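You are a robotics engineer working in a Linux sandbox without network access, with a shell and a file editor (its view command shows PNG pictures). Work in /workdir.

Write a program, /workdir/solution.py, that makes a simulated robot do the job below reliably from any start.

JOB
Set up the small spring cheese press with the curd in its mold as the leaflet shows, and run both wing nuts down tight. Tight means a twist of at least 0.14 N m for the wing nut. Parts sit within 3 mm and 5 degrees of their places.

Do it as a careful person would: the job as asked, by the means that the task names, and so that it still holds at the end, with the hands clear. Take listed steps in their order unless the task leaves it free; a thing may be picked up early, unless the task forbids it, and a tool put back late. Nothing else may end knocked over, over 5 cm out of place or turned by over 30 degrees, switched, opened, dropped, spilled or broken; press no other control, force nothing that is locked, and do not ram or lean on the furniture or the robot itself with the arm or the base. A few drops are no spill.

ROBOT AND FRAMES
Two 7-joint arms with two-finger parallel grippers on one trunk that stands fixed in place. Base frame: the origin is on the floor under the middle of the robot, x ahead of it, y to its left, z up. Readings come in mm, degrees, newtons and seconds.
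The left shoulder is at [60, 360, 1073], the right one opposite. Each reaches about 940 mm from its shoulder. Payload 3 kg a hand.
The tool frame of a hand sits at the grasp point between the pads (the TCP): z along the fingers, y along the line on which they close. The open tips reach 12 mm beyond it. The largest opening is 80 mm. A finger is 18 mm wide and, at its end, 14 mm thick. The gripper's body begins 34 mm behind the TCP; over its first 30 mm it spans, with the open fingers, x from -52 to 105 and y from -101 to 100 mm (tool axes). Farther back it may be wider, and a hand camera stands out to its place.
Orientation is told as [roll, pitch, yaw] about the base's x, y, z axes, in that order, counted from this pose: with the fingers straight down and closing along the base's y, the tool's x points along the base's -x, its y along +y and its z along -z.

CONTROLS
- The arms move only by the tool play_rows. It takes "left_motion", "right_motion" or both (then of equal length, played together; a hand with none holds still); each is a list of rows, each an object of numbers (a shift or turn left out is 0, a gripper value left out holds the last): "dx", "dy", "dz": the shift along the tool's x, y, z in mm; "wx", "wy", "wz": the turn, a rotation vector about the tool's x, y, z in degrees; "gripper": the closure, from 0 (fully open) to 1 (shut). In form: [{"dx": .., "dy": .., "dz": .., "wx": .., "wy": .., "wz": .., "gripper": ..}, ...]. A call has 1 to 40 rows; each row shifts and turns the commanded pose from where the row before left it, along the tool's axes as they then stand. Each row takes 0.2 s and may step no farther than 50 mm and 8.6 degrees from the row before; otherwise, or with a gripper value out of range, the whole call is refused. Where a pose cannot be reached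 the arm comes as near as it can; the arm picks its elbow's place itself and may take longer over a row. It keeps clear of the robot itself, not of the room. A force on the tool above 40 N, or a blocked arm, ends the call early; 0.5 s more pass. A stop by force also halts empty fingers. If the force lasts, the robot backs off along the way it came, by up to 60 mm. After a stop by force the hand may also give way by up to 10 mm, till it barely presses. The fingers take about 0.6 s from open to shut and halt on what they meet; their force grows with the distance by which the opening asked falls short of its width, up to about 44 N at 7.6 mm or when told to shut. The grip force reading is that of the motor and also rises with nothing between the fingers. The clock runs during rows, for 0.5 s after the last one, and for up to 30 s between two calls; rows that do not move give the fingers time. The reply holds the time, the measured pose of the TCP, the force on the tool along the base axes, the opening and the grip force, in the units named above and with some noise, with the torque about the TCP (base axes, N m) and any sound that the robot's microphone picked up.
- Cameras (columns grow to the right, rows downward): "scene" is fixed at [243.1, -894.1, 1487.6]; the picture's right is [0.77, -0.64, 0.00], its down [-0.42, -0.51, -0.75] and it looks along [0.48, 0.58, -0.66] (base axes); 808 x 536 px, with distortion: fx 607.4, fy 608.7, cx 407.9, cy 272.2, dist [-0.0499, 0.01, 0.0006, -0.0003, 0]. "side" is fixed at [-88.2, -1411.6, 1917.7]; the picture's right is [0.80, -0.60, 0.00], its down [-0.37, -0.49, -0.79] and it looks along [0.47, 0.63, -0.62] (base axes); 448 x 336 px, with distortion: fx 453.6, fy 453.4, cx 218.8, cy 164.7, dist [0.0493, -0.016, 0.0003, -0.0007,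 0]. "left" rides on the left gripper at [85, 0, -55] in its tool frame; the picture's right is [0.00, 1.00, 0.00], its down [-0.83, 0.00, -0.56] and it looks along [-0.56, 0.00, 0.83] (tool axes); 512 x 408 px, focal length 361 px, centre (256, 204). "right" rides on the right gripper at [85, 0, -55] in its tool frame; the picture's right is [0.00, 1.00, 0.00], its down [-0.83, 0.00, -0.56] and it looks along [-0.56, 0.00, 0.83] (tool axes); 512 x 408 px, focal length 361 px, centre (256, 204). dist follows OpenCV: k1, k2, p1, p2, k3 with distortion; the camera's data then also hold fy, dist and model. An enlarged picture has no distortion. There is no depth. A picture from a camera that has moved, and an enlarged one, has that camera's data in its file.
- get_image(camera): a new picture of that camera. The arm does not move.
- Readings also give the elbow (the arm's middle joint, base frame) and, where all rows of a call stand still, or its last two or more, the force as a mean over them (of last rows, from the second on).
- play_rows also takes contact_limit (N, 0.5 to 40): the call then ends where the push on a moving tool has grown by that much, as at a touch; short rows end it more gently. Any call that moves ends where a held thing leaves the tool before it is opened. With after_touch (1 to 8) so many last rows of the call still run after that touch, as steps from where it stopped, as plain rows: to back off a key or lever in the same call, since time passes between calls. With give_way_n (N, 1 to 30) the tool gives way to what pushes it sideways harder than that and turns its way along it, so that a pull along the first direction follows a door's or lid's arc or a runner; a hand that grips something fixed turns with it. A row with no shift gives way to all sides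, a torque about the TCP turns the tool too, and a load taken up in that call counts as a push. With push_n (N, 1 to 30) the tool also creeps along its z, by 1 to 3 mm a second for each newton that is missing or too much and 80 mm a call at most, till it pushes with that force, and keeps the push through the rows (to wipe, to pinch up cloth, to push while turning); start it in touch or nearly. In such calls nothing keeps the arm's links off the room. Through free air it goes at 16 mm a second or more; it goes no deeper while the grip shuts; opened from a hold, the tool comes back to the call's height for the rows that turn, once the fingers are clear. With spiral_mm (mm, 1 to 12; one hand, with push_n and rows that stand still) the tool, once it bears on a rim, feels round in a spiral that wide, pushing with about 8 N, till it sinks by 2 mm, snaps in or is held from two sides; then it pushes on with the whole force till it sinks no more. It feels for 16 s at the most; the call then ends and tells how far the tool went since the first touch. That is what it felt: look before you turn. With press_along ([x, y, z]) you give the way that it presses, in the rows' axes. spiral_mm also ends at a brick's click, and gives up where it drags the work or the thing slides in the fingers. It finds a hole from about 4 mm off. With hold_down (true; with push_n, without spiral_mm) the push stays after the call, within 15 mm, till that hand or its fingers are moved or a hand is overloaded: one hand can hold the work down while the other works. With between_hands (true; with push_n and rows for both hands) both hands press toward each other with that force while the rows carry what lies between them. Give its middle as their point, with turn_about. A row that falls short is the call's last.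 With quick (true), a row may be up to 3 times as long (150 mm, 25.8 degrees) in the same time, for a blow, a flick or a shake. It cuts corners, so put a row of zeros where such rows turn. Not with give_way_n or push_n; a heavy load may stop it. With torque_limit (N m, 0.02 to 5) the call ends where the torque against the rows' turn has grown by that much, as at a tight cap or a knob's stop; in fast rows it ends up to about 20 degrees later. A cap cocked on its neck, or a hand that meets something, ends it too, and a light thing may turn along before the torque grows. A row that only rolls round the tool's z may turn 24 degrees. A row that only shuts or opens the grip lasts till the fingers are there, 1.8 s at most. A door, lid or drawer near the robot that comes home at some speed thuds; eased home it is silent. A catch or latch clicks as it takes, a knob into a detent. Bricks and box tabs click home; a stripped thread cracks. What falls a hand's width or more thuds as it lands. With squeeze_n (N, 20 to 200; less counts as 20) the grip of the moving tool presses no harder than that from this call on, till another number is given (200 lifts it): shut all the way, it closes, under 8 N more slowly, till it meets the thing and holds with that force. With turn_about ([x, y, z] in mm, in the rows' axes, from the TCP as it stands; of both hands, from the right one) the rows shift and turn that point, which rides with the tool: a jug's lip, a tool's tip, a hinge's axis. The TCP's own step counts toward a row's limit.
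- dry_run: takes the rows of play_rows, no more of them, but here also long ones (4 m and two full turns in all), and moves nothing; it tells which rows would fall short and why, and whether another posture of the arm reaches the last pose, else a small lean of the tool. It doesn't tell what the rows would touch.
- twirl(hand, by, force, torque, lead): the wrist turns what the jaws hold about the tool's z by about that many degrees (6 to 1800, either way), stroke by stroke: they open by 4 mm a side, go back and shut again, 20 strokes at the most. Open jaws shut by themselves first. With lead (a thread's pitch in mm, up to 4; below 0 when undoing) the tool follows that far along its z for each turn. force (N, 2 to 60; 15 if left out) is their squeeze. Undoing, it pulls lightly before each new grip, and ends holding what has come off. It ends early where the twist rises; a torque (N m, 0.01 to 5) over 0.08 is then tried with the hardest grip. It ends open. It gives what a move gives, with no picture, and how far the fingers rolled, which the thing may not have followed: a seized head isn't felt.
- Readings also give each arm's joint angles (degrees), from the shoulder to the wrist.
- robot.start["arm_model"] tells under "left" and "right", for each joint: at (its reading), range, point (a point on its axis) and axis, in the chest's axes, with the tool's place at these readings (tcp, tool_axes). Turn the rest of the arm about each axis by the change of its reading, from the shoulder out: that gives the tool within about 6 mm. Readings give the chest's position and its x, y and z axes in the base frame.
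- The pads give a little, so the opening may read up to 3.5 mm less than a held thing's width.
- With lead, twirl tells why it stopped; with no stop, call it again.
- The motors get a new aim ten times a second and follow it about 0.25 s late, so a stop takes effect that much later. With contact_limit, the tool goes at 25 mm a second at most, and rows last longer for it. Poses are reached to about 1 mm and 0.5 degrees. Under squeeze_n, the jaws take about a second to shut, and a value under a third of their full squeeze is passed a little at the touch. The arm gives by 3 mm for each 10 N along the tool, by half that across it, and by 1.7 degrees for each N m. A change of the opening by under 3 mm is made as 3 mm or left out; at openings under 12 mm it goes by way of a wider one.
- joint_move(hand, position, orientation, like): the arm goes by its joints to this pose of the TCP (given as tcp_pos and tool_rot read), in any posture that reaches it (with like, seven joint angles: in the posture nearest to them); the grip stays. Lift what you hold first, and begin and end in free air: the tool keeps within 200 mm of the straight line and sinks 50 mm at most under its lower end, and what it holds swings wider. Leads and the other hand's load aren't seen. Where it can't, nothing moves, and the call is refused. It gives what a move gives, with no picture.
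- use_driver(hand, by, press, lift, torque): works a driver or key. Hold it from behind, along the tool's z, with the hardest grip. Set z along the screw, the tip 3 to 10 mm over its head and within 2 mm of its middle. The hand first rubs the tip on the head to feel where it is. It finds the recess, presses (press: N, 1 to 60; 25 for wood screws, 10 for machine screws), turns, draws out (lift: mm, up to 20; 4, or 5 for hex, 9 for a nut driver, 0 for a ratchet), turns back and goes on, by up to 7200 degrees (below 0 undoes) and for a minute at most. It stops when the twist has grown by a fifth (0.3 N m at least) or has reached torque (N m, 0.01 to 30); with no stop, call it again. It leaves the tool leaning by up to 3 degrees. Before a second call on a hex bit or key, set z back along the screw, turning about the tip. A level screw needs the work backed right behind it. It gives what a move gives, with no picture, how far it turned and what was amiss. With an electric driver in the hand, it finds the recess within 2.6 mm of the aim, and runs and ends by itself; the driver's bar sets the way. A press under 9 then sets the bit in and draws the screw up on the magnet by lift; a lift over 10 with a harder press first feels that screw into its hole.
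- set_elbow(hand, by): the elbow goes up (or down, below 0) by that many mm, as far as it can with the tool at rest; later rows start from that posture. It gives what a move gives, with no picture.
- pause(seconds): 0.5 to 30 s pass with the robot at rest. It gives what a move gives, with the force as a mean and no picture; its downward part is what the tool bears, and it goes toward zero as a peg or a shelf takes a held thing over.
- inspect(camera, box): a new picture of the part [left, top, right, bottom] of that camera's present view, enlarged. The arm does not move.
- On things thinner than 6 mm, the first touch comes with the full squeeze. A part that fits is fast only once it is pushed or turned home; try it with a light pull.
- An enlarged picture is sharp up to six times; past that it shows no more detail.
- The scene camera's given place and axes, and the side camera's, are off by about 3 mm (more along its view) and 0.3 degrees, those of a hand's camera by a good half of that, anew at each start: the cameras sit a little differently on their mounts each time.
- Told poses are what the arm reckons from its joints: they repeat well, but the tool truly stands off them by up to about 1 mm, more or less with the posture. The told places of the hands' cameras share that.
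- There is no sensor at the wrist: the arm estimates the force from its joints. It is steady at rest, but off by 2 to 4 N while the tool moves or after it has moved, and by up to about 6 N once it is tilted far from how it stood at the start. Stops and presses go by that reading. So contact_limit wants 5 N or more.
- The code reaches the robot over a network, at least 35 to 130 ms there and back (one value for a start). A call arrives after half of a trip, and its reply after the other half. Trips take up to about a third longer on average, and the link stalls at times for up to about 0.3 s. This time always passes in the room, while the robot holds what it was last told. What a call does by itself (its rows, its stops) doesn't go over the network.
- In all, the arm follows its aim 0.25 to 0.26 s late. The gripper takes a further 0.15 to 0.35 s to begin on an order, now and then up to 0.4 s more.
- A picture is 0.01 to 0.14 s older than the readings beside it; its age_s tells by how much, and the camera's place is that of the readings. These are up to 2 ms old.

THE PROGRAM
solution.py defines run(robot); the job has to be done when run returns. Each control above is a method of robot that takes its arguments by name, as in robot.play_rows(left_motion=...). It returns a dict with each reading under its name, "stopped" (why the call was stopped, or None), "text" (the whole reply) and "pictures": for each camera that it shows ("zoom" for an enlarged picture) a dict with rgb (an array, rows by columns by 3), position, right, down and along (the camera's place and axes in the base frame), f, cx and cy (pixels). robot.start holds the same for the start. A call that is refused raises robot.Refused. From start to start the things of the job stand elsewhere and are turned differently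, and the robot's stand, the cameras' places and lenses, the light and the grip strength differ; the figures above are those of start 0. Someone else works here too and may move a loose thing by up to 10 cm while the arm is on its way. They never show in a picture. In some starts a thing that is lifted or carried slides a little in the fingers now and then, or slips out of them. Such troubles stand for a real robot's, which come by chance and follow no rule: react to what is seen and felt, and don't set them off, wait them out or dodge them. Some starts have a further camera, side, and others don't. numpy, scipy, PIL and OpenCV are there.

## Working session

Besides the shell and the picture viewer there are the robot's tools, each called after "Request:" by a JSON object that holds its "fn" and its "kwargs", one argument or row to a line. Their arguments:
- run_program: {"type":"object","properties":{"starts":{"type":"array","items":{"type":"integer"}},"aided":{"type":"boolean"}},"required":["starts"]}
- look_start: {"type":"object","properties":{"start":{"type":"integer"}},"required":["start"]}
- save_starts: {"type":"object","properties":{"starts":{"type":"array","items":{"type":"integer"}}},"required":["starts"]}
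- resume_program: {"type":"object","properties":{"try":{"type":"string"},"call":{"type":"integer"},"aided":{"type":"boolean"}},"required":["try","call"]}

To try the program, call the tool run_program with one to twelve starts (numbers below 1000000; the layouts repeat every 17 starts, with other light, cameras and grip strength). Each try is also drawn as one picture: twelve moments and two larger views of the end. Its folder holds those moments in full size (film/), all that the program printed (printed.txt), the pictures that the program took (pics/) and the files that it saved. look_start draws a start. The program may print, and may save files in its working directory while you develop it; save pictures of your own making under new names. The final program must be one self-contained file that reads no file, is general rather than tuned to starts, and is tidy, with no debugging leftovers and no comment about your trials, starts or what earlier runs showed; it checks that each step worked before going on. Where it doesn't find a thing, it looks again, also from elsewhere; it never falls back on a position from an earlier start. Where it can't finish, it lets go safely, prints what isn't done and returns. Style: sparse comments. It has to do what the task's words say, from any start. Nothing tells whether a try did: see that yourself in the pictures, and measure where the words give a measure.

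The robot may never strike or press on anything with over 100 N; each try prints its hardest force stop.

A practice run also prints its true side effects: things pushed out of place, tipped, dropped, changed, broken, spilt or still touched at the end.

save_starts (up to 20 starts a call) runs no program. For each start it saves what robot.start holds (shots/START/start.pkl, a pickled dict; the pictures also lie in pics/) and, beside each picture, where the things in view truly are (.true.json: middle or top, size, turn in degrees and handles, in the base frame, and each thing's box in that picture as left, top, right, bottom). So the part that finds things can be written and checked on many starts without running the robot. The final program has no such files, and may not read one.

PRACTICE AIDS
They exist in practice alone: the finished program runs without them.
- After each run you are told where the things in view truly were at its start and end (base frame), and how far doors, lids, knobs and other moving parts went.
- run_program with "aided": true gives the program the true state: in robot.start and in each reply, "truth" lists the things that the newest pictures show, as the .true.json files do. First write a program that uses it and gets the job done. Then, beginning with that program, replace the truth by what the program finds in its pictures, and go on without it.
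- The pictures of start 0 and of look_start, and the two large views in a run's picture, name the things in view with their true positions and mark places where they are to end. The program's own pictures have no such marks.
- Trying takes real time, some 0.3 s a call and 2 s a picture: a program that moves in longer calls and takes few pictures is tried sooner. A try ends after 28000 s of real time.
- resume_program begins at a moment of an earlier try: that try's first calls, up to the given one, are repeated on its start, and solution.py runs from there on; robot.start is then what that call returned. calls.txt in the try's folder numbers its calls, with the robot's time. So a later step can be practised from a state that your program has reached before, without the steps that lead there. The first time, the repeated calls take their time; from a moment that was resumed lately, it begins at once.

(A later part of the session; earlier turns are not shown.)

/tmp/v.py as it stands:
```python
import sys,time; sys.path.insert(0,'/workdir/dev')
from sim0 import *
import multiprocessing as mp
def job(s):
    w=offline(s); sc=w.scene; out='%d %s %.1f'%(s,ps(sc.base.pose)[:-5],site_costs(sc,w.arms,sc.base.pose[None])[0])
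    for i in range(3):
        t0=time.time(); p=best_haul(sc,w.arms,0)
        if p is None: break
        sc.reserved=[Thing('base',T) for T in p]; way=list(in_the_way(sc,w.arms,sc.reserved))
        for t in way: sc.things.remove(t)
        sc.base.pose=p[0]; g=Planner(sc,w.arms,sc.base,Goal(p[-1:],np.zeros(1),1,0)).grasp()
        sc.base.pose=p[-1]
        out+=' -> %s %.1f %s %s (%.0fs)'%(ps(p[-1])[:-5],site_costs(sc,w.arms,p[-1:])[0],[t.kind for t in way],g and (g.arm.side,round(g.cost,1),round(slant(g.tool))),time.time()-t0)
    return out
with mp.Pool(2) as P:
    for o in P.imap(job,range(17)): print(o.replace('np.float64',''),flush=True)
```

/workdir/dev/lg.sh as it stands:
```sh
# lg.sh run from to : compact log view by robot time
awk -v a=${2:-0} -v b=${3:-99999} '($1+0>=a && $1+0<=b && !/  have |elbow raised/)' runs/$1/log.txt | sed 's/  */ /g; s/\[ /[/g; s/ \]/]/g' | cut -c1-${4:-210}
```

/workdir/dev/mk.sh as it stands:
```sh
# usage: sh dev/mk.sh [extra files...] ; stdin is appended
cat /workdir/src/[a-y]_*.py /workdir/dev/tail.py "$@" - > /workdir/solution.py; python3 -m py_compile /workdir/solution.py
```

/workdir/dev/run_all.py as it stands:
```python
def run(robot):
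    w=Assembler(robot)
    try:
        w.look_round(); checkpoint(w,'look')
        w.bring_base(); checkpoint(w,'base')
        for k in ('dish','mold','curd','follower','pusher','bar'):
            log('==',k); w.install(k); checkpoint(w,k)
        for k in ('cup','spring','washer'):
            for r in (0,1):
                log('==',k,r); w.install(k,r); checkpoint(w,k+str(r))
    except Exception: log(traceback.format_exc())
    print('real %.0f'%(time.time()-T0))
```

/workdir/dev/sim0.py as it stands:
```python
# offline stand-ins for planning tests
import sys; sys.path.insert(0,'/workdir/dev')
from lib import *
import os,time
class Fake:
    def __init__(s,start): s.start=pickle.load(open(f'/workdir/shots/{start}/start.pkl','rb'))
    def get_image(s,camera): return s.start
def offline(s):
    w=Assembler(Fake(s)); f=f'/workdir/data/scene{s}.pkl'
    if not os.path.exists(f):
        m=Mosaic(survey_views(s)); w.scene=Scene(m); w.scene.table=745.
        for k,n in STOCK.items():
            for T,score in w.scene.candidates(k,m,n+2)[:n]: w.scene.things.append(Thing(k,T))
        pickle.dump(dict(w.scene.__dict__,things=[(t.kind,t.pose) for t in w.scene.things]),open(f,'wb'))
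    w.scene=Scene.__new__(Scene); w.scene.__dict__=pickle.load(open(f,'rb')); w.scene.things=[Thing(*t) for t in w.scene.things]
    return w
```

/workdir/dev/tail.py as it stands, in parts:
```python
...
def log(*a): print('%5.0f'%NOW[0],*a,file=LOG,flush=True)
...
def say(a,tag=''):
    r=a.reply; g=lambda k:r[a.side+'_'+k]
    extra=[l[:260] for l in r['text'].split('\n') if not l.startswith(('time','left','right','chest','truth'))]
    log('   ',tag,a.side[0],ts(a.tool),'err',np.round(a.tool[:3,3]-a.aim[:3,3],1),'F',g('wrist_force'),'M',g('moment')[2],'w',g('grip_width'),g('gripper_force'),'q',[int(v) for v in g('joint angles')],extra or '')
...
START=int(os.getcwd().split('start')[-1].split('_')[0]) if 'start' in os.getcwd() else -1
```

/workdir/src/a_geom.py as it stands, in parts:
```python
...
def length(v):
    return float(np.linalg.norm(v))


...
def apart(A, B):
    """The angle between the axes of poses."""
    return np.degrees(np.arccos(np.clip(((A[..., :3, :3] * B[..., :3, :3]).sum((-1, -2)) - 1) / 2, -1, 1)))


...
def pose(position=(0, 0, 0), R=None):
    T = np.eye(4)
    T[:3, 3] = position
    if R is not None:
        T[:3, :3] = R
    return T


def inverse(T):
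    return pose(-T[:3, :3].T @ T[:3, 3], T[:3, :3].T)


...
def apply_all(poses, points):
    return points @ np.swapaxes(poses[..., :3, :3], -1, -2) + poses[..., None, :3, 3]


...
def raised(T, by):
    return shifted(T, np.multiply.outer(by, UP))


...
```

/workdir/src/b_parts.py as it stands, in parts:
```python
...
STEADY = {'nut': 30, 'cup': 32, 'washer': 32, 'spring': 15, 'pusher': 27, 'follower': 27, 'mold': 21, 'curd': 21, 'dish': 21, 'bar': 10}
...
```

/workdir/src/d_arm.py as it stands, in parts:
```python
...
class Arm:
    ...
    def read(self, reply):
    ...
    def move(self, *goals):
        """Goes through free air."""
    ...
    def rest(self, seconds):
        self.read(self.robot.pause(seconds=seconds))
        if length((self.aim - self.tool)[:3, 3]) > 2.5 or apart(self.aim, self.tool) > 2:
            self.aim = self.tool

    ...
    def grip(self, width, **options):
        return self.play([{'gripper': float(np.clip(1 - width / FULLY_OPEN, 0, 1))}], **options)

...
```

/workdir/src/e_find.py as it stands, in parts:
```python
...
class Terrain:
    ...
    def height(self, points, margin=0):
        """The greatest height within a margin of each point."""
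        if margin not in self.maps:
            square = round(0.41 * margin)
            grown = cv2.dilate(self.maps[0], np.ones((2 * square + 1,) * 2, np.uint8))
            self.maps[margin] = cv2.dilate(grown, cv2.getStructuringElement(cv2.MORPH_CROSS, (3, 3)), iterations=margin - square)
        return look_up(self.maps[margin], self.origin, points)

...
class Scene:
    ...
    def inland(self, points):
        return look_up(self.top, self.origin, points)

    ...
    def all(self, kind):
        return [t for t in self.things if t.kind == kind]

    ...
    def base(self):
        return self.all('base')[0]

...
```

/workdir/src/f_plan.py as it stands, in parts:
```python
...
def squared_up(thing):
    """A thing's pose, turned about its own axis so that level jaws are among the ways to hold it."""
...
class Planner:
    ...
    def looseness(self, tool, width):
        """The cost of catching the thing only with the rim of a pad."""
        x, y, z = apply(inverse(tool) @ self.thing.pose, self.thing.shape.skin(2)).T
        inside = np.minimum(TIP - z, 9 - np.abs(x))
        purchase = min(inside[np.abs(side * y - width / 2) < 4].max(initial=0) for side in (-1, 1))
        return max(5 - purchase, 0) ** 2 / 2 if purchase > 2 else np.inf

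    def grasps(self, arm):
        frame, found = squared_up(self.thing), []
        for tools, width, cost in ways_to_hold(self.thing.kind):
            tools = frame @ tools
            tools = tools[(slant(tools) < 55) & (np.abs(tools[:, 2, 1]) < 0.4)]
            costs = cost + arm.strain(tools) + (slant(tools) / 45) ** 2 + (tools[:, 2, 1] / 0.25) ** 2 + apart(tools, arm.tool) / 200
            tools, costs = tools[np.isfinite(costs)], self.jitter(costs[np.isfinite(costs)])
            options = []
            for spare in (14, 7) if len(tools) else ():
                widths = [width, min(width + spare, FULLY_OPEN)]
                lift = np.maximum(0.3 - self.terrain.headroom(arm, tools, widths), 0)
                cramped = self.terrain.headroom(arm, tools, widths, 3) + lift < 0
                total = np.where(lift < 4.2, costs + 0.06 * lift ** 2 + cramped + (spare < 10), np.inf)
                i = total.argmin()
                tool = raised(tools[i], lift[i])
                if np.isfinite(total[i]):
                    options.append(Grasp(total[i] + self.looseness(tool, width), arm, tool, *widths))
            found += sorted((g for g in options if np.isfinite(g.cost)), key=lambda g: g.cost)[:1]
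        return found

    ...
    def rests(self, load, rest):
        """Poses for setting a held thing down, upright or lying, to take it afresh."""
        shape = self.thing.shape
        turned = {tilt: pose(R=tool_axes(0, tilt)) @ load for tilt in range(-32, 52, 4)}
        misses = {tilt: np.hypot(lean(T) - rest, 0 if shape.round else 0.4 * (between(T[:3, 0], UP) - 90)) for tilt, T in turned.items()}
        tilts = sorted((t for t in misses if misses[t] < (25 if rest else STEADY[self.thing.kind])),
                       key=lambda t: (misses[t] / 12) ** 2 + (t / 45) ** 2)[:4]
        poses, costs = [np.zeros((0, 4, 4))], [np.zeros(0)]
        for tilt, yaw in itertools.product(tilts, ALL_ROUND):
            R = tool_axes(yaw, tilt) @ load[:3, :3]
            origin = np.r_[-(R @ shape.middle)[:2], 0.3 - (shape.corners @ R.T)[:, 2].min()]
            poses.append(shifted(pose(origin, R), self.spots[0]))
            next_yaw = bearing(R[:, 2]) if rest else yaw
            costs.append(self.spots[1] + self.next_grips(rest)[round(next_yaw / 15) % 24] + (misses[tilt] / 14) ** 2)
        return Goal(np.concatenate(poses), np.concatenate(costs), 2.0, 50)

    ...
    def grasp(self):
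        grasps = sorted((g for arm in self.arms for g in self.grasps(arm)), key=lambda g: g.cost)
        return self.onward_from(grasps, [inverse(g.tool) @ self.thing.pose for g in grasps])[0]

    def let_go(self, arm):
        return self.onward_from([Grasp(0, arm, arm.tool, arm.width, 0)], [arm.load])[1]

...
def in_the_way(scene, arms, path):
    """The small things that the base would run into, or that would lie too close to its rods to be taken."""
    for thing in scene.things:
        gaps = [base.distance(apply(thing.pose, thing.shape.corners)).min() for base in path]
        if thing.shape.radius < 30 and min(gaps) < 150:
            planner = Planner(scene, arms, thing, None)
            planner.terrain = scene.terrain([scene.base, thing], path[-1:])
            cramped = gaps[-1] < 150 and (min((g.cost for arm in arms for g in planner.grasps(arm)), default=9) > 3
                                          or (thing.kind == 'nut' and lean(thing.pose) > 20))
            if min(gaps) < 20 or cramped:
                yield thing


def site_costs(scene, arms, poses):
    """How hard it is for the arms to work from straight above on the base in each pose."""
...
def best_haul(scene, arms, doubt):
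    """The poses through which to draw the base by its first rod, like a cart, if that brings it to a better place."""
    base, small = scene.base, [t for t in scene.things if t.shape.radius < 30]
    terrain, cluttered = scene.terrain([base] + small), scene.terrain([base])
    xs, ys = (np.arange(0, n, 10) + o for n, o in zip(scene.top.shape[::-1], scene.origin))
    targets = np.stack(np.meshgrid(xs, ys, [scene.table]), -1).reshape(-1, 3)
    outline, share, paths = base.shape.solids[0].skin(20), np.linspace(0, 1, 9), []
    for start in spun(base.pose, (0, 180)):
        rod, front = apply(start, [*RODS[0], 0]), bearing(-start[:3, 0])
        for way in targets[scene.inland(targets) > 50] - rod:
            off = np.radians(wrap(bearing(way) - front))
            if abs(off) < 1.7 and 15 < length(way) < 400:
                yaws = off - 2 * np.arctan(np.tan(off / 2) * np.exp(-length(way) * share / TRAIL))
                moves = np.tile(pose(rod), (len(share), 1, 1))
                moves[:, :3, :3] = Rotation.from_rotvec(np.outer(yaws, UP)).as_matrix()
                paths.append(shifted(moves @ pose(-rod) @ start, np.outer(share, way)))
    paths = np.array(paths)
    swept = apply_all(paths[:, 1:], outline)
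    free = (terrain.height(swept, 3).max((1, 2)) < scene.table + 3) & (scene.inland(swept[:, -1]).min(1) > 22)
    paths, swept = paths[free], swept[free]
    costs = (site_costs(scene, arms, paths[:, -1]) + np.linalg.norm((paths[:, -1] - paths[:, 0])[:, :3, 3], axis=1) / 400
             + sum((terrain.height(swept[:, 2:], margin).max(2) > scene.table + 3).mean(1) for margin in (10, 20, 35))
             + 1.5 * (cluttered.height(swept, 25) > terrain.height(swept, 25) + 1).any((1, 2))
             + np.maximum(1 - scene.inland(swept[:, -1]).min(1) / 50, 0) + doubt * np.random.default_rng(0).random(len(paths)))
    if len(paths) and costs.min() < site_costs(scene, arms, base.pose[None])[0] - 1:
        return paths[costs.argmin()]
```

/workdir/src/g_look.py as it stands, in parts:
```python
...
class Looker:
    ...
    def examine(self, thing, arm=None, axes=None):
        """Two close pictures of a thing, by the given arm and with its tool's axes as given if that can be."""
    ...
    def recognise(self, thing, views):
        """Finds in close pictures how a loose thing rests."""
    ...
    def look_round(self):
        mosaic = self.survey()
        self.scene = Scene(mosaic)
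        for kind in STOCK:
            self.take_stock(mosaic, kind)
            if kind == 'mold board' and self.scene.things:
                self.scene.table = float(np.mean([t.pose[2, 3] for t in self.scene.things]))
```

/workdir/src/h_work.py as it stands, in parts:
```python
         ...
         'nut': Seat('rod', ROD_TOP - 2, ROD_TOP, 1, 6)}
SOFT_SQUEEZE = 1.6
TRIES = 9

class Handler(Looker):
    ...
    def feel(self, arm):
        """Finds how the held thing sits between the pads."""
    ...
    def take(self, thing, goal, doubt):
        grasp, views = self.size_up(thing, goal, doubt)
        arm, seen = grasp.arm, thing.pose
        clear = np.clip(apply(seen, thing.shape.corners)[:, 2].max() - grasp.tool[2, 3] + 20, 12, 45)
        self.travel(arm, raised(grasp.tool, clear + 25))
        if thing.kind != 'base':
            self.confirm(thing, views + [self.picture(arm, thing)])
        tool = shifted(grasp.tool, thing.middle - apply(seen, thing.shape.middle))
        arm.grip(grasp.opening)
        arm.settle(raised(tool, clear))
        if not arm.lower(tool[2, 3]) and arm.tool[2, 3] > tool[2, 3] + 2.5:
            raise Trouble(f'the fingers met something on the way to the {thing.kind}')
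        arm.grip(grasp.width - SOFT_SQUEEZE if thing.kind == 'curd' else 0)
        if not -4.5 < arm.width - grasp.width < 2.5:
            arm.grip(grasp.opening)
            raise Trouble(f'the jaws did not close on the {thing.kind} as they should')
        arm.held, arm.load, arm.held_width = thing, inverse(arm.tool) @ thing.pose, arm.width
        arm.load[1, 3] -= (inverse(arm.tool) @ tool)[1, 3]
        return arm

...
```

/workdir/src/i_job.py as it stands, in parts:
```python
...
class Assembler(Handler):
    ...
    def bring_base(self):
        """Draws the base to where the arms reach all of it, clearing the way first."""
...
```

```bash
cd /workdir; cat > dev/ed.py <<'EOF'
import os
os.chdir('/workdir')
def sub(p,a,b,n=1):
    s=open(p).read(); assert a in s,(p,a); open(p,'w').write(s.replace(a,b) if n==0 else s.replace(a,b,n))
def cut(p,a,b,new):
    s=open(p).read(); i=s.index(a); j=s.index(b,i) if b else len(s); open(p,'w').write(s[:i]+new+s[j:])
import glob
A,B,C,D,E,F,G,H,I=sorted(glob.glob('src/[a-i]_*.py'))
EOF
python3 - <<'EOF'
exec(open('/workdir/dev/ed.py').read())
cut(F,"    paths = np.array(paths)",None,'''    paths = np.array(paths).reshape(-1, len(share), 4, 4)
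    swept, sites = apply_all(paths[:, 1:], outline), site_costs(scene, arms, paths[:, -1])
    useful = (sites < here - 1) & (terrain.height(swept, 3).max((1, 2)) < scene.table + 3) & (scene.inland(swept[:, -1]).min(1) > 22)
    paths, swept = paths[useful], swept[useful]
    costs = (sites[useful] + np.linalg.norm((paths[:, -1] - paths[:, 0])[:, :3, 3], axis=1) / 400
             + sum((terrain.height(swept[:, 2:], margin).max(2) > scene.table + 3).mean(1) for margin in (10, 20, 35))
             + 1.5 * (cluttered.height(swept, 25) > terrain.height(swept, 25) + 1).any((1, 2))
             + np.maximum(1 - scene.inland(swept[:, -1]).min(1) / 50, 0) + doubt * np.random.default_rng(0).random(len(paths)))
    return paths[costs.argmin()] if len(paths) else None
''')
sub(F,"""    base, small = scene.base, [t for t in scene.things if t.shape.radius < 30]
    terrain, cluttered = scene.terrain([base] + small), scene.terrain([base])
    xs, ys = (np.arange(0, n, 10) + o for n, o in zip(scene.top.shape[::-1], scene.origin))
    targets""","""    base, small = scene.base, [t for t in scene.things if t.shape.radius < 30]
    here = site_costs(scene, arms, base.pose[None])[0]
    if here < 2.5:
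        return None
    terrain, cluttered = scene.terrain([base] + small), scene.terrain([base])
    xs, ys = (np.arange(0, n, 10) + o for n, o in zip(scene.top.shape[::-1], scene.origin))
    targets""")
EOF
OMP_NUM_THREADS=1 python3 /tmp/v.py | grep -E "^(0|2|3|8|15) "
sh dev/mk.sh <<'EOF'
def run(robot):
    w=Assembler(robot)
    try:
        w.look_round()
        curd=w.scene.all('curd')[0]
        global SOFT_SQUEEZE
        SOFT_SQUEEZE=0
        arm=w.take(curd,lambda:None,0); z=arm.aim
        for width in {0:(48,47,46),14:(47,46,45,44),2:(47.5,46.5,45.5,44,42,40),5:(0,)}[START]:
            arm.grip(56); arm.grip(width); arm.rest(1); say(arm,'rest')
            try: arm.move(raised(z,15)); arm.rest(1); say(arm,'up'); w.feel(arm)
            except Trouble as t: log('trouble',t)
            arm.move(z); arm.load=inverse(arm.tool)@curd.pose; arm.held_width=0
        w.let_go(arm); w.recognise(curd,w.examine(curd))
        w.bring_base()
    except Exception: log(traceback.format_exc())
    print('real %.0f'%(time.time()-T0))
EOF
```

```text
0 [ 810.6 -205.4  745. ] y-96 5.3 -> [ 733.5 -180.7  745. ] y-54 2.0 ['nut'] ('right', (0.1), 8) (2s)
2 [ 865.  -121.9  745. ] y-3 39.0 -> [ 736.6 -197.8  745. ] y26 3.0 ['nut'] ('right', (0.0), 0) (1s) -> [ 703.8 -156.5  745. ] y-5 1.0 [] ('right', (0.0), 0) (0s)
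3 [ 813.9 -200.1  745. ] y-87 4.5 -> [ 715.9 -178.3  745. ] y-40 1.1 ['nut'] ('right', (0.1), 4) (2s)
8 [ 797.2 -172.6  745. ] y-92 4.1 -> [ 787.2 -204.7  745. ] y83 3.1 ['nut'] ('right', (0.0), 0) (2s) -> [ 704.6 -178.2  745. ] y-52 1.0 [] ('right', (0.0), 4) (1s)
15 [ 817.3 -197.8  745. ] y-78 4.6 -> [ 712.2 -187.   745. ] y-30 1.2 ['nut'] ('right', (0.0), 4) (1s)
```

Request:
{"fn": "run_program", "kwargs": {
  "starts": [0,14,2,5]
}}

```text
start 0: the program ran to its end; ended at 470 s after 363 calls; force stops 0; side effects: none; picture: runs/016_start0/film.png
truly, at the start (base frame, mm): spring press base middle [811.0, -206.0, 825.0], turned -97.0 degrees; whey dish middle [860.0, 161.0, 768.0], turned 178.0 degrees; cheese mold middle [747.0, 54.0, 787.0], turned 94.0 degrees; drained curd middle [839.0, -385.0, 778.0], turned -90.0 degrees; maple follower middle [926.0, -537.0, 761.0], turned 36.0 degrees; walnut pusher middle [839.0, -550.0, 772.0], turned -90.0 degrees; oak crossbar middle [755.0, -465.0, 774.0], turned -90.0 degrees; spring cup middle [643.0, 162.0, 762.0], turned -107.0 degrees; press spring middle [718.0, 171.0, 771.0], turned -9.0 degrees; wide washer middle [675.0, 74.0, 766.0], turned -91.0 degrees; spring cup middle [644.0, -376.0, 762.0], turned 163.0 degrees; press spring middle [627.0, -553.0, 759.0], turned -134.0 degrees; wide washer middle [685.0, -495.0, 766.0], turned -90.0 degrees; wing nut middle [701.0, -33.0, 755.0], turned -156.0 degrees; wing nut middle [654.0, -640.0, 753.0], turned 124.0 degrees; cheese mold board middle [751.0, 102.0, 758.0], turned -91.0 degrees
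truly, at the end (base frame, mm): spring press base middle [711.0, -174.0, 825.0], turned -46.0 degrees; whey dish middle [860.0, 161.0, 768.0], turned 178.0 degrees; cheese mold middle [747.0, 54.0, 787.0], turned 94.0 degrees; drained curd middle [827.0, -379.0, 778.0], turned -84.0 degrees; maple follower middle [926.0, -537.0, 761.0], turned 36.0 degrees; walnut pusher middle [839.0, -550.0, 772.0], turned -90.0 degrees; oak crossbar middle [755.0, -465.0, 774.0], turned -90.0 degrees; spring cup middle [643.0, 162.0, 762.0], turned -107.0 degrees; press spring middle [718.0, 171.0, 771.0], turned -9.0 degrees; wide washer middle [675.0, 74.0, 766.0], turned -91.0 degrees; spring cup middle [644.0, -376.0, 762.0], turned 163.0 degrees; press spring middle [627.0, -553.0, 759.0], turned -134.0 degrees; wide washer middle [685.0, -495.0, 766.0], turned -90.0 degrees; wing nut middle [659.0, -291.0, 755.0], turned 135.0 degrees; wing nut middle [654.0, -640.0, 753.0], turned 124.0 degrees; cheese mold board middle [751.0, 102.0, 758.0], turned -91.0 degrees
trying again: stopped in row 3 (right hand): the held thing left the tool; the commanded pose is now the measured one
trying again: the jaws did not close on the nut as they should
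trying again: no hand can take the nut where it lies
real 483

start 14: the program ran to its end; ended at 230 s after 200 calls; force stops 0; side effects: none; picture: runs/016_start14/film.png
truly, at the start (base frame, mm): spring press base middle [797.0, -135.0, 825.0], turned 21.0 degrees; whey dish middle [904.0, 112.0, 763.0], turned 129.0 degrees; cheese mold middle [762.0, 72.0, 787.0], turned 115.0 degrees; drained curd middle [923.0, -320.0, 766.0], turned -115.0 degrees; maple follower middle [820.0, -381.0, 773.0], turned -20.0 degrees; walnut pusher middle [910.0, -482.0, 760.0], turned 25.0 degrees; oak crossbar middle [755.0, -415.0, 774.0], turned -90.0 degrees; spring cup middle [658.0, 168.0, 762.0], turned -116.0 degrees; press spring middle [630.0, 260.0, 759.0], turned -40.0 degrees; wide washer middle [685.0, 105.0, 766.0], turned -90.0 degrees; spring cup middle [705.0, -347.0, 762.0], turned 153.0 degrees; press spring middle [683.0, -558.0, 759.0], turned -63.0 degrees; wide washer middle [685.0, -445.0, 766.0], turned -90.0 degrees; wing nut middle [696.0, 51.0, 765.0], turned 89.0 degrees; wing nut middle [620.0, -385.0, 755.0], turned 84.0 degrees; cheese mold board middle [760.0, 135.0, 758.0], turned -90.0 degrees
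truly, at the end (base frame, mm): spring press base middle [682.0, -100.0, 825.0], turned -8.0 degrees; whey dish middle [904.0, 112.0, 763.0], turned 129.0 degrees; cheese mold middle [762.0, 72.0, 787.0], turned 115.0 degrees; drained curd middle [954.0, -303.0, 766.0], turned -116.0 degrees; maple follower middle [820.0, -381.0, 773.0], turned -20.0 degrees; walnut pusher middle [910.0, -482.0, 760.0], turned 25.0 degrees; oak crossbar middle [755.0, -415.0, 774.0], turned -90.0 degrees; spring cup middle [658.0, 168.0, 762.0], turned -116.0 degrees; press spring middle [630.0, 260.0, 759.0], turned -40.0 degrees; wide washer middle [685.0, 105.0, 766.0], turned -90.0 degrees; spring cup middle [705.0, -347.0, 762.0], turned 153.0 degrees; press spring middle [683.0, -558.0, 759.0], turned -63.0 degrees; wide washer middle [685.0, -445.0, 766.0], turned -90.0 degrees; wing nut middle [698.0, 210.0, 765.0], turned 120.0 degrees; wing nut middle [620.0, -385.0, 755.0], turned 84.0 degrees; cheese mold board middle [760.0, 135.0, 758.0], turned -90.0 degrees
real 271

start 2: the program ran to its end; ended at 177 s after 157 calls; force stops 0; side effects: press curd broken; picture: runs/016_start2/film.png
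truly, at the start (base frame, mm): spring press base middle [864.0, -122.0, 825.0], turned -3.0 degrees; whey dish middle [841.0, 180.0, 768.0], turned 98.0 degrees; cheese mold middle [791.0, 50.0, 787.0], turned -72.0 degrees; drained curd middle [839.0, -385.0, 778.0], turned -90.0 degrees; maple follower middle [839.0, -470.0, 773.0], turned -90.0 degrees; walnut pusher middle [931.0, -421.0, 760.0], turned -154.0 degrees; oak crossbar middle [755.0, -465.0, 774.0], turned -90.0 degrees; spring cup middle [688.0, 175.0, 762.0], turned -85.0 degrees; press spring middle [629.0, 197.0, 759.0], turned -108.0 degrees; wide washer middle [699.0, 74.0, 766.0], turned -92.0 degrees; spring cup middle [707.0, -397.0, 762.0], turned 105.0 degrees; press spring middle [626.0, -416.0, 759.0], turned 121.0 degrees; wide washer middle [685.0, -495.0, 766.0], turned -90.0 degrees; wing nut middle [666.0, -78.0, 753.0], turned 86.0 degrees; wing nut middle [702.0, -624.0, 753.0], turned 65.0 degrees; cheese mold board middle [775.0, 101.0, 758.0], turned -92.0 degrees
truly, at the end (base frame, mm): spring press base middle [864.0, -122.0, 825.0], turned -3.0 degrees; whey dish middle [841.0, 180.0, 768.0], turned 98.0 degrees; cheese mold middle [791.0, 50.0, 787.0], turned -72.0 degrees; drained curd middle [838.0, -386.0, 778.0], turned -90.0 degrees; maple follower middle [839.0, -470.0, 773.0], turned -90.0 degrees; walnut pusher middle [931.0, -421.0, 760.0], turned -154.0 degrees; oak crossbar middle [755.0, -465.0, 774.0], turned -90.0 degrees; spring cup middle [688.0, 175.0, 762.0], turned -85.0 degrees; press spring middle [629.0, 197.0, 759.0], turned -108.0 degrees; wide washer middle [699.0, 74.0, 766.0], turned -92.0 degrees; spring cup middle [707.0, -397.0,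 762.0], turned 105.0 degrees; press spring middle [626.0, -416.0, 759.0], turned 121.0 degrees; wide washer middle [685.0, -495.0, 766.0], turned -90.0 degrees; wing nut middle [666.0, -78.0, 753.0], turned 86.0 degrees; wing nut middle [702.0, -624.0, 753.0], turned 65.0 degrees; curd board middle [760.0, -465.0, 758.0], turned -90.0 degrees
real 222

start 5: the program ran to its end; ended at 101 s after 94 calls; force stops 0; side effects: none; picture: runs/016_start5/film.png
truly, at the start (base frame, mm): spring press base middle [816.0, -192.0, 825.0], turned 5.0 degrees; whey dish middle [820.0, 188.0, 768.0], turned -120.0 degrees; cheese mold middle [800.0, 15.0, 787.0], turned -90.0 degrees; drained curd middle [839.0, -385.0, 778.0], turned -90.0 degrees; maple follower middle [860.0, -523.0, 773.0], turned -103.0 degrees; walnut pusher middle [931.0, -485.0, 760.0], turned 78.0 degrees; oak crossbar middle [755.0, -465.0, 774.0], turned -90.0 degrees; spring cup middle [638.0, 76.0, 756.0], turned 127.0 degrees; press spring middle [662.0, 138.0, 771.0], turned -28.0 degrees; wide washer middle [685.0, 55.0, 766.0], turned -90.0 degrees; spring cup middle [685.0, -375.0, 762.0], turned -90.0 degrees; press spring middle [670.0, -624.0, 759.0], turned 41.0 degrees; wide washer middle [685.0, -495.0, 766.0], turned -90.0 degrees; wing nut middle [723.0, -14.0, 765.0], turned -21.0 degrees; wing nut middle [749.0, -610.0, 753.0], turned -41.0 degrees; cheese mold board middle [760.0, 85.0, 758.0], turned -90.0 degrees
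truly, at the end (base frame, mm): spring press base middle [816.0, -192.0, 825.0], turned 5.0 degrees; whey dish middle [820.0, 188.0, 768.0], turned -120.0 degrees; cheese mold middle [800.0, 15.0, 787.0], turned -90.0 degrees; drained curd middle [848.0, -453.0, 778.0], turned -89.0 degrees; maple follower middle [860.0, -523.0, 773.0], turned -103.0 degrees; walnut pusher middle [931.0, -485.0, 760.0], turned 78.0 degrees; oak crossbar middle [755.0, -465.0, 774.0], turned -90.0 degrees; spring cup middle [638.0, 76.0, 756.0], turned 127.0 degrees; press spring middle [662.0, 138.0, 771.0], turned -28.0 degrees; wide washer middle [685.0, 55.0, 766.0], turned -90.0 degrees; spring cup middle [685.0, -375.0, 762.0], turned -90.0 degrees; press spring middle [670.0, -624.0, 759.0], turned 41.0 degrees; wide washer middle [685.0, -495.0, 766.0], turned -90.0 degrees; wing nut middle [723.0, -14.0, 765.0], turned -21.0 degrees; wing nut middle [749.0, -610.0, 753.0], turned -41.0 degrees; cheese mold board middle [760.0, 85.0, 758.0], turned -90.0 degrees
real 129
```

```bash
cd /workdir; for s in 0 14 2 5; do echo "--- $s"; sh dev/lg.sh 016_start$s 95 900 400 | grep -E " rest | up |feel.*curd|trouble|recognise.*curd|Error|Trouble|confirm|STOP" | sed -E 's/ [rl] \[.*\] M / /; s/ q \[.*//; s/\(gain.*//' | head -24 | paste -sd'|' | cut -c1-1500; done; tail -5 runs/016_start2/log.txt | cut -c1-200; tail -7 runs/016_start5/log.txt | cut -c1-200
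```

```text
--- 0
 105 recognise #5 curd 0.42 [838.4 -385.2 757.1] y-0 l0.9 mid [838.2 -385. 778.1] moved [-1.3 -0. -0.4]| 110 confirm moved [-0.01 0.05 -0.02]| 122 rest 0.05 w 48.1 0.1| 124 up 0.09 w 48.1 0.0| 124 feel #7 curd 0.57 | 129 rest 0.15 w 47.3 0.1| 132 up -0.1 w 47.1 0.0| 132 feel #8 curd 0.27 | 137 rest 0.17 w 47.3 0.1| 140 up 0.04 w 47.3 0.1| 140 feel #9 curd 0.26 | 150 recognise #10 curd 0.57 [826.7 -378.9 758.] y-0 l0.5 mid [826.8 -379.1 779.] moved [-11.4 5.9 0.9]| 246 confirm moved [-0.01 0.06 -0.06]| 254 STOP -0.04 w 5.5 0.0| 309 confirm moved [0.13 -0.03 -0.19]| 405 confirm moved [-0.2 0.02 0.35]
--- 14
 101 recognise #5 curd 0.34 [922.9 -320. 744.3] y0 l1.5 mid [922.4 -320. 765.3] moved [-0.4 1.2 -1.6]| 104 confirm moved [-0.05 0.05 -0.08]| 114 rest 0.28 w 47.2 0.8| 117 up 0.02 w 47.5 1.0| 117 feel #7 curd 0.53 | 122 STOP 0.38 w 46.5 1.1| 123 rest 0.38 w 46.5 1.4| 126 up 0.1 w 46.5 1.3| 126 feel #8 curd 0.44 | 130 STOP 0.26 w 45.5 1.1| 132 rest 0.28 w 45.0 0.1| 134 up -0.08 w 45.5 1.4| 134 feel #9 curd 0.51 | 140 rest 0.28 w 44.5 2.2| 142 up -0.02 w 44.5 2.4| 142 feel #10 curd 0.52 | 155 recognise #11 curd 0.80 [955.2 -302.3 745.1] y-0 l2.8 mid [954.3 -302.8 766.1] moved [32. 17.1 0.9]| 172 confirm moved [-0.01 0.09 0.09]
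--- 2
 105 recognise #5 curd 0.41 [839. -386.2 756.8] y0 l0.8 mid [838.7 -386.1 777.8] moved [-0.7 -0.2 -0.4]| 108 confirm moved [-0.09 -0.01 -0.02]| 121 rest 0.15 w 46.2 1.6| 124 up 0.04 w 46.2 1.7| 124 feel #7 curd 0.61 | 127 STOP 0.21 w 46.2 0.8| 129 rest 0.2 w 46.5 1.3| 132 up -0.01 w 46.5 1.0| 132 feel #8 curd 0.64 | 137 rest 0.0 w 45.9 1.5| 139 up -0.08 w 45.9 1.4| 139 feel #9 curd 0.58 | 144 rest -0.01 w 44.4 2.6| 147 up -0.04 w 44.4 2.7| 147 feel #10 curd 0.47 | 151 STOP 0.08 w 41.1 5.5| 152 rest 0.07 w 41.1 6.1| 155 up 0.0 w 41.1 6.2| 155 feel #11 curd 0.34 | 160 STOP -0.04 w 34.5 14.8| 162 rest -0.01 w 33.6 12.0| 165 up -0.08 w 40.2 1.2| 165 feel #12 curd 0.40 | 177 recognise #13 curd 0.20 [837.6 -382.2 757.2] y0 l2.8 mid [838. -383.1 778.1] moved [-0.6 3. 0.3]
--- 5

                ~~~^^^^^^^^^^^^^^^^^^^^^^
  File "solution.py", line 1395, in recognise
    raise Lost(thing)
<run_path>.Lost: the curd is not where it was

  101   have spring [662. 137. 770.] l0 y0
  101 Traceback (most recent call last):
  File "solution.py", line 1826, in run
    curd=w.scene.all('curd')[0]
         ~~~~~~~~~~~~~~~~~~~^^^
IndexError: list index out of range
```

```bash
cd /workdir; sh dev/lg.sh 016_start0 150 900 175 | grep -v "grip [1-9]\|confirm\|lowered" | sed -E 's/ err \[.*\] M / /; s/ q \[.*//; s/ mid .*//; s/ [0-9.]+s$//'; sh dev/lg.sh 016_start14 155 900 175 | grep -v "grip [1-9]\|confirm\|lowered" | sed -E 's/ err \[.*\] M / /; s/ q \[.*//; s/ [0-9.]+s$//'
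```

```text
 150 recognise #10 curd 0.57 [826.7 -378.9 758.] y-0 l0.5
 150 haul from cost 5.3 ('[810.7 -205.6 744.8] y-96 l0.0', '[687.8 -176.6 744.8] y-38 l0.0', '1.0')
 150 plan nut n0 none
 168 recognise #11 nut 0.54 [705.4 -41.9 754.5] y-156 l80.1
 168 plan nut n0 none
 168 SHOVE nut ('left', '[716.7 -5. 773.6] y-120 s0.0', '[691.7 -48.3 773.6] y-120 s0.0')
 185 grip 0.0 l [716.5 -5.2 818.] y-120 s0.3 -0.12 w 0.0 34.1
 199 recognise #12 nut 0.56 [698.6 -53.4 753.3] y-151 l90.0
 199 plan nut n0 none
 199 SHOVE nut ('left', '[693.7 -13.7 769.4] y-90 s0.0', '[693.7 -63.7 769.4] y-90 s0.0')
 204 grip 0.0 l [694.7 -13.2 814.8] y-90 s0.3 -0.01 w 0.0 34.0
 222 recognise #13 nut 0.57 [683.6 -84.5 752.9] y152 l90.1
 222 plan nut n86 right grasp 1.0 [689.5 -73.5 757.9] y62 s5.9 open 52 -> stage 2.0 [636. -290.9 758.4] y-180 s4.0 fall 0.0 lean 92
 240 recognise #14 nut 0.57 [684.3 -84.1 754.2] y153 l90.7
 240 plan nut n85 right grasp 0.5 [690. -73.3 759.] y63 s9.3 open 52 -> stage 2.2 [636. -290.9 758.5] y-180 s4.0 fall 0.0 lean 96
 253 grip 0.0 r [689.8 -73. 759.3] y62 s9.4 0.19 w 36.4 44.3
 254 STOP r [689.8 -73. 783.9] y62 s9.5 -0.04 w 5.5 0.0
 254 TROUBLE stopped in row 3 (right hand): the held thing left the tool; the commanded pose is now the measured one
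 258 feel #16 nut 0.26 (gain -0.7 / 0.3) shift [210.74 -280.41 -54.66] turn [118.6 -48.1 80.7] w 0.0
 259 SEARCH nut [688.91 -74.81 744.65]
 293 recognise #17 nut 0.56 [683.7 -110.2 754.5] y-38 l90.3
 293 haul from cost 5.3 ('[810.7 -205.6 744.8] y-96 l0.0', '[788.7 -175.2 744.8] y-82 l0.0', '3.0')
 293 plan nut n93 right grasp 4.2 [674.1 -122.4 760.] y52 s30.3 open 52 -> stage 2.6 [658.3 -146.5 763.1] y90 s48.0 fall 0.0 lean 12
 305 recognise #18 nut 0.50 [683.1 -110.4 754.2] y-38 l89.3
 305 plan nut n93 right grasp 3.5 [673.5 -122.9 760.1] y52 s33.3 open 52 -> stage 2.2 [660.7 -115.1 762.7] y-60 s48.0 fall 0.0 lean 8
 317 grip 0.0 r [673.5 -122.3 760.8] y52 s33.2 0.09 w 0.0 34.1
 318 TROUBLE the jaws did not close on the nut as they should
 324 haul from cost 5.3 ('[810.7 -205.6 744.8] y-96 l0.0', '[788.7 -175.2 744.8] y-82 l0.0', '3.0')
 324 plan nut n93 right grasp 3.1 [673.8 -122.7 760.] y52 s29.5 open 52 -> stage 2.7 [677.1 -186.5 763.2] y105 s48.0 fall 0.0 lean 12
 330 recognise #20 nut 0.46 [685.4 -84. 745.7] y93 l0.8
 330 plan nut n38 left grasp 0.3 [684.2 -84.2 763.6] y3 s12.6 open 52 -> stage 0.6 [657.9 -110.7 763.6] y-30 s8.0 fall 0.0 lean 4
 340 recognise #21 nut 0.62 [684.9 -84.9 744.9] y92 l1.0
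 340 plan nut n41 right grasp 0.3 [684.9 -84.8 762.9] y2 s3.1 open 52 -> stage 0.5 [658. -90.9 763.1] y-180 s4.0 fall 0.0 lean 0
 351 recognise #22 nut 0.49 [685.4 -83.9 746.1] y93 l0.8
 351 plan nut n40 left grasp 0.5 [684.5 -83.9 764.1] y3 s8.8 open 52 -> stage 0.5 [657.7 -110.6 763.] y-30 s8.0 fall 0.0 lean 0
 362 recognise #23 nut 0.62 [684.7 -84.8 744.9] y93 l0.7
 362 plan nut n39 right grasp 0.3 [684.8 -84.8 762.9] y3 s3.3 open 52 -> stage 0.5 [658. -90.9 763.1] y-180 s4.0 fall 0.0 lean 0
 373 recognise #24 nut 0.50 [685.4 -83.8 746.2] y93 l1.0
 373 plan nut n40 left grasp 0.5 [684.4 -83.9 764.2] y3 s9.0 open 52 -> stage 0.5 [657.7 -110.6 763.] y-30 s8.0 fall 0.0 lean 0
 384 recognise #25 nut 0.62 [684.8 -84.8 744.9] y93 l0.8
 384 plan nut n39 right grasp 0.3 [684.9 -84.7 762.9] y3 s3.2 open 52 -> stage 0.5 [658. -90.9 763.1] y-180 s4.0 fall 0.0 lean 0
 384 TROUBLE no hand can take the nut where it lies
 390 haul from cost 5.3 ('[810.7 -205.6 744.8] y-96 l0.0', '[710.8 -174.5 744.8] y-46 l0.0', '1.0')
 390 plan nut n39 right grasp 0.5 [685.6 -84.7 762.8] y3 s11.2 open 52 -> stage 1.0 [658.7 -290.6 763.6] y45 s8.0 fall 0.0 lean 4
 402 recognise #26 nut 0.49 [685.5 -84. 746.1] y93 l1.0
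 402 plan nut n40 right grasp 0.1 [685.9 -83.9 764.1] y3 s7.1 open 52 -> stage 0.9 [657.8 -290.4 763.] y135 s8.0 fall 0.0 lean 0
 414 grip 0.0 r [686.1 -84.4 764.1] y3 s7.3 0.12 w 37.4 43.8
 415 feel #28 nut 0.70 (gain 6.3 / 5.9) shift [-0.28 0. 0.03] turn [0.2 0.3 0.2] w 37.4
 415 plan nut n1 right grasp 0.0 [685.5 -84.7 789.4] y3 s7.4 open 0 -> stage 0.9 [658.5 -290.8 763.4] y45 s4.0 fall 0.0 lean 4
 418 feel #29 nut 0.75 (gain 6.9 / 6.5) shift [-0.12 -0. 0.12] turn [-0.3 -0.5 -0.1] w 37.4
 430 recognise #30 nut 0.50 [659. -291.1 746.1] y136 l0.6
 430 haul from cost 5.3 ('[810.7 -205.6 744.8] y-96 l0.0', '[710.8 -174.5 744.8] y-46 l0.0', '1.0')
 430 plan base n37 right grasp 0.5 [818.9 -131.6 894.2] y69 s12.0 open 22 -> final 0.4 [658.6 -121.5 894.2] y119 s12.0 fall 0.0 lean 0
 436 recognise #31 base 0.59 [811.6 -205.1 744.8] y-97 l0.0
 436 plan base n37 right grasp 0.7 [819.8 -130.3 894.3] y143 s8.0 open 22 -> final 0.5 [657.9 -121. 894.3] y-166 s8.0 fall 0.0 lean 0
 442 recognise #32 base 0.53 [810.8 -205.3 744.8] y-97 l0.0
 442 plan base n37 right grasp 0.8 [818.8 -131.3 894.2] y38 s16.0 open 22 -> final 0.5 [658.3 -121.7 894.2] y89 s16.0 fall 0.0 lean 0
 455 grip 0.0 r [819.2 -131.3 894.6] y38 s15.9 0.17 w 7.3 43.8
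 470 recognise #33 base 0.52 [710.1 -173.6 744.8] y-46 l0.0
 470 haul from cost 1.0 False
 155 recognise #11 curd 0.80 [955.2 -302.3 745.1] y-0 l2.8 mid [954.3 -302.8 766.1] moved [32. 17.1 0.9]
 155 haul from cost 20.1 ('[797.6 -135.2 744.6] y21 l0.0', '[683.6 -101.1 744.6] y-8 l0.0', '0.2')
 155 plan nut n37 left grasp 1.8 [697.2 49.9 770.4] y-1 s13.8 open 52 -> stage 2.3 [701.1 210.1 770.4] y30 s8.0 fall 0.0 lean 96
 168 recognise #12 nut 0.61 [686.1 51.4 765.1] y89 l90.4 mid [696.4 51.3 765.] moved [0.7 1.3 -0.1]
 168 plan nut n38 left grasp 2.6 [697.9 51.2 770.3] y-1 s13.6 open 46 -> stage 2.3 [701.1 210.1 770.4] y30 s8.0 fall 0.0 lean 96
 180 grip 0.0 l [698.8 52.1 771.1] y-1 s13.6 0.04 w 36.5 26.1
 181 feel #14 nut 0.67 (gain 5.9 / 5.6) shift [0.09 0.02 -0.24] turn [-1. 0.4 0.2] w 36.5
 181 plan nut n1 left grasp 0.0 [698.5 51.6 796.] y-1 s13.6 open 0 -> stage 2.2 [701.6 210.5 770.6] y30 s12.0 fall 0.1 lean 92
 184 feel #15 nut 0.72 (gain 6.6 / 6.3) shift [-0.02 0.02 -0.02] turn [0.1 -0.4 -0.5] w 36.5
 196 recognise #16 nut 0.63 [689.7 204.7 764.8] y120 l90.9 mid [698.6 209.9 764.7] moved [-0.1 0.3 -0.4]
 196 haul from cost 20.1 ('[797.6 -135.2 744.6] y21 l0.0', '[683.6 -101.1 744.6] y-8 l0.0', '0.2')
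 196 plan base n47 right grasp 0.0 [727.4 -161.5 894.1] y6 s0.0 open 22 -> final 0.0 [609.3 -90.9 894.1] y-23 s0.0 fall 0.0 lean 0
 205 recognise #17 base 0.63 [797. -135.6 744.6] y21 l0.0 mid [797. -135.6 823.9] moved [-0.6 -0.5 0.]
 205 plan base n47 right grasp 0.1 [727.2 -161.9 894.1] y6 s8.0 open 22 -> final 0.0 [609.7 -91. 894.1] y-23 s8.0 fall 0.0 lean 0
 217 grip 0.0 r [727.5 -161.9 893.5] y5 s8.1 0.37 w 7.5 25.2
 230 recognise #18 base 0.61 [682.1 -100.9 744.7] y-8 l0.0 mid [682.1 -100.9 823.9] moved [-0.5 -1.2 -0.8]
 230 haul from cost 0.2 False
```

```bash
cd /workdir; python3 - <<'EOF'
exec(open('/workdir/dev/ed.py').read())
sub(F,"return max(5 - purchase, 0) ** 2 / 2 if purchase > 2 else np.inf","return max(5 - purchase, 0) ** 2 if purchase > 2.5 else np.inf")
sub(F,"+ apart(tools, arm.tool) / 200","+ apart(tools, arm.tool) / 150 + way")
sub(F,"""        frame, found = squared_up(self.thing), []
""","""        frame, found = squared_up(self.thing), []
        way = min(length(arm.tool[:3, 3] - self.thing.middle) / 400, 1.2)
""")
sub(F,"+ (misses[tilt] / 14) ** 2)","+ 1.5 * (misses[tilt] / allowed) ** 2)")
sub(F,"""        tilts = sorted((t for t in misses if misses[t] < (25 if rest else STEADY[self.thing.kind])),
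                       key=lambda t: (misses[t] / 12) ** 2 + (t / 45) ** 2)[:4]""","""        allowed = 25 if rest else STEADY[self.thing.kind]
        tilts = sorted((t for t in misses if misses[t] < allowed), key=lambda t: (misses[t] / 12) ** 2 + (t / 45) ** 2)[:4]""")
sub(F,"default=9) > 3","default=9) > 4.5")
sub(H,"SOFT_SQUEEZE = 1.6\n","# The curd is only nipped to this width; the small parts are squeezed with this force.\nCURD_GRIP, LIGHT_SQUEEZE, FULL_SQUEEZE = 45.0, 20, 200\n")
sub(H,"""        arm.grip(grasp.width - SOFT_SQUEEZE if thing.kind == 'curd' else 0)
        if not -4.5 < arm.width - grasp.width < 2.5:""","""        nip = grasp.width + CURD_GRIP - 49.5 if thing.kind == 'curd' else 0
        arm.grip(nip, squeeze_n=LIGHT_SQUEEZE if thing.shape.radius < 25 else FULL_SQUEEZE)
        if not nip and not -min(4.5, grasp.width / 2) < arm.width - grasp.width < 2.5:""")
EOF
sh dev/mk.sh < dev/run_all.py
```

```text
(no output)
```

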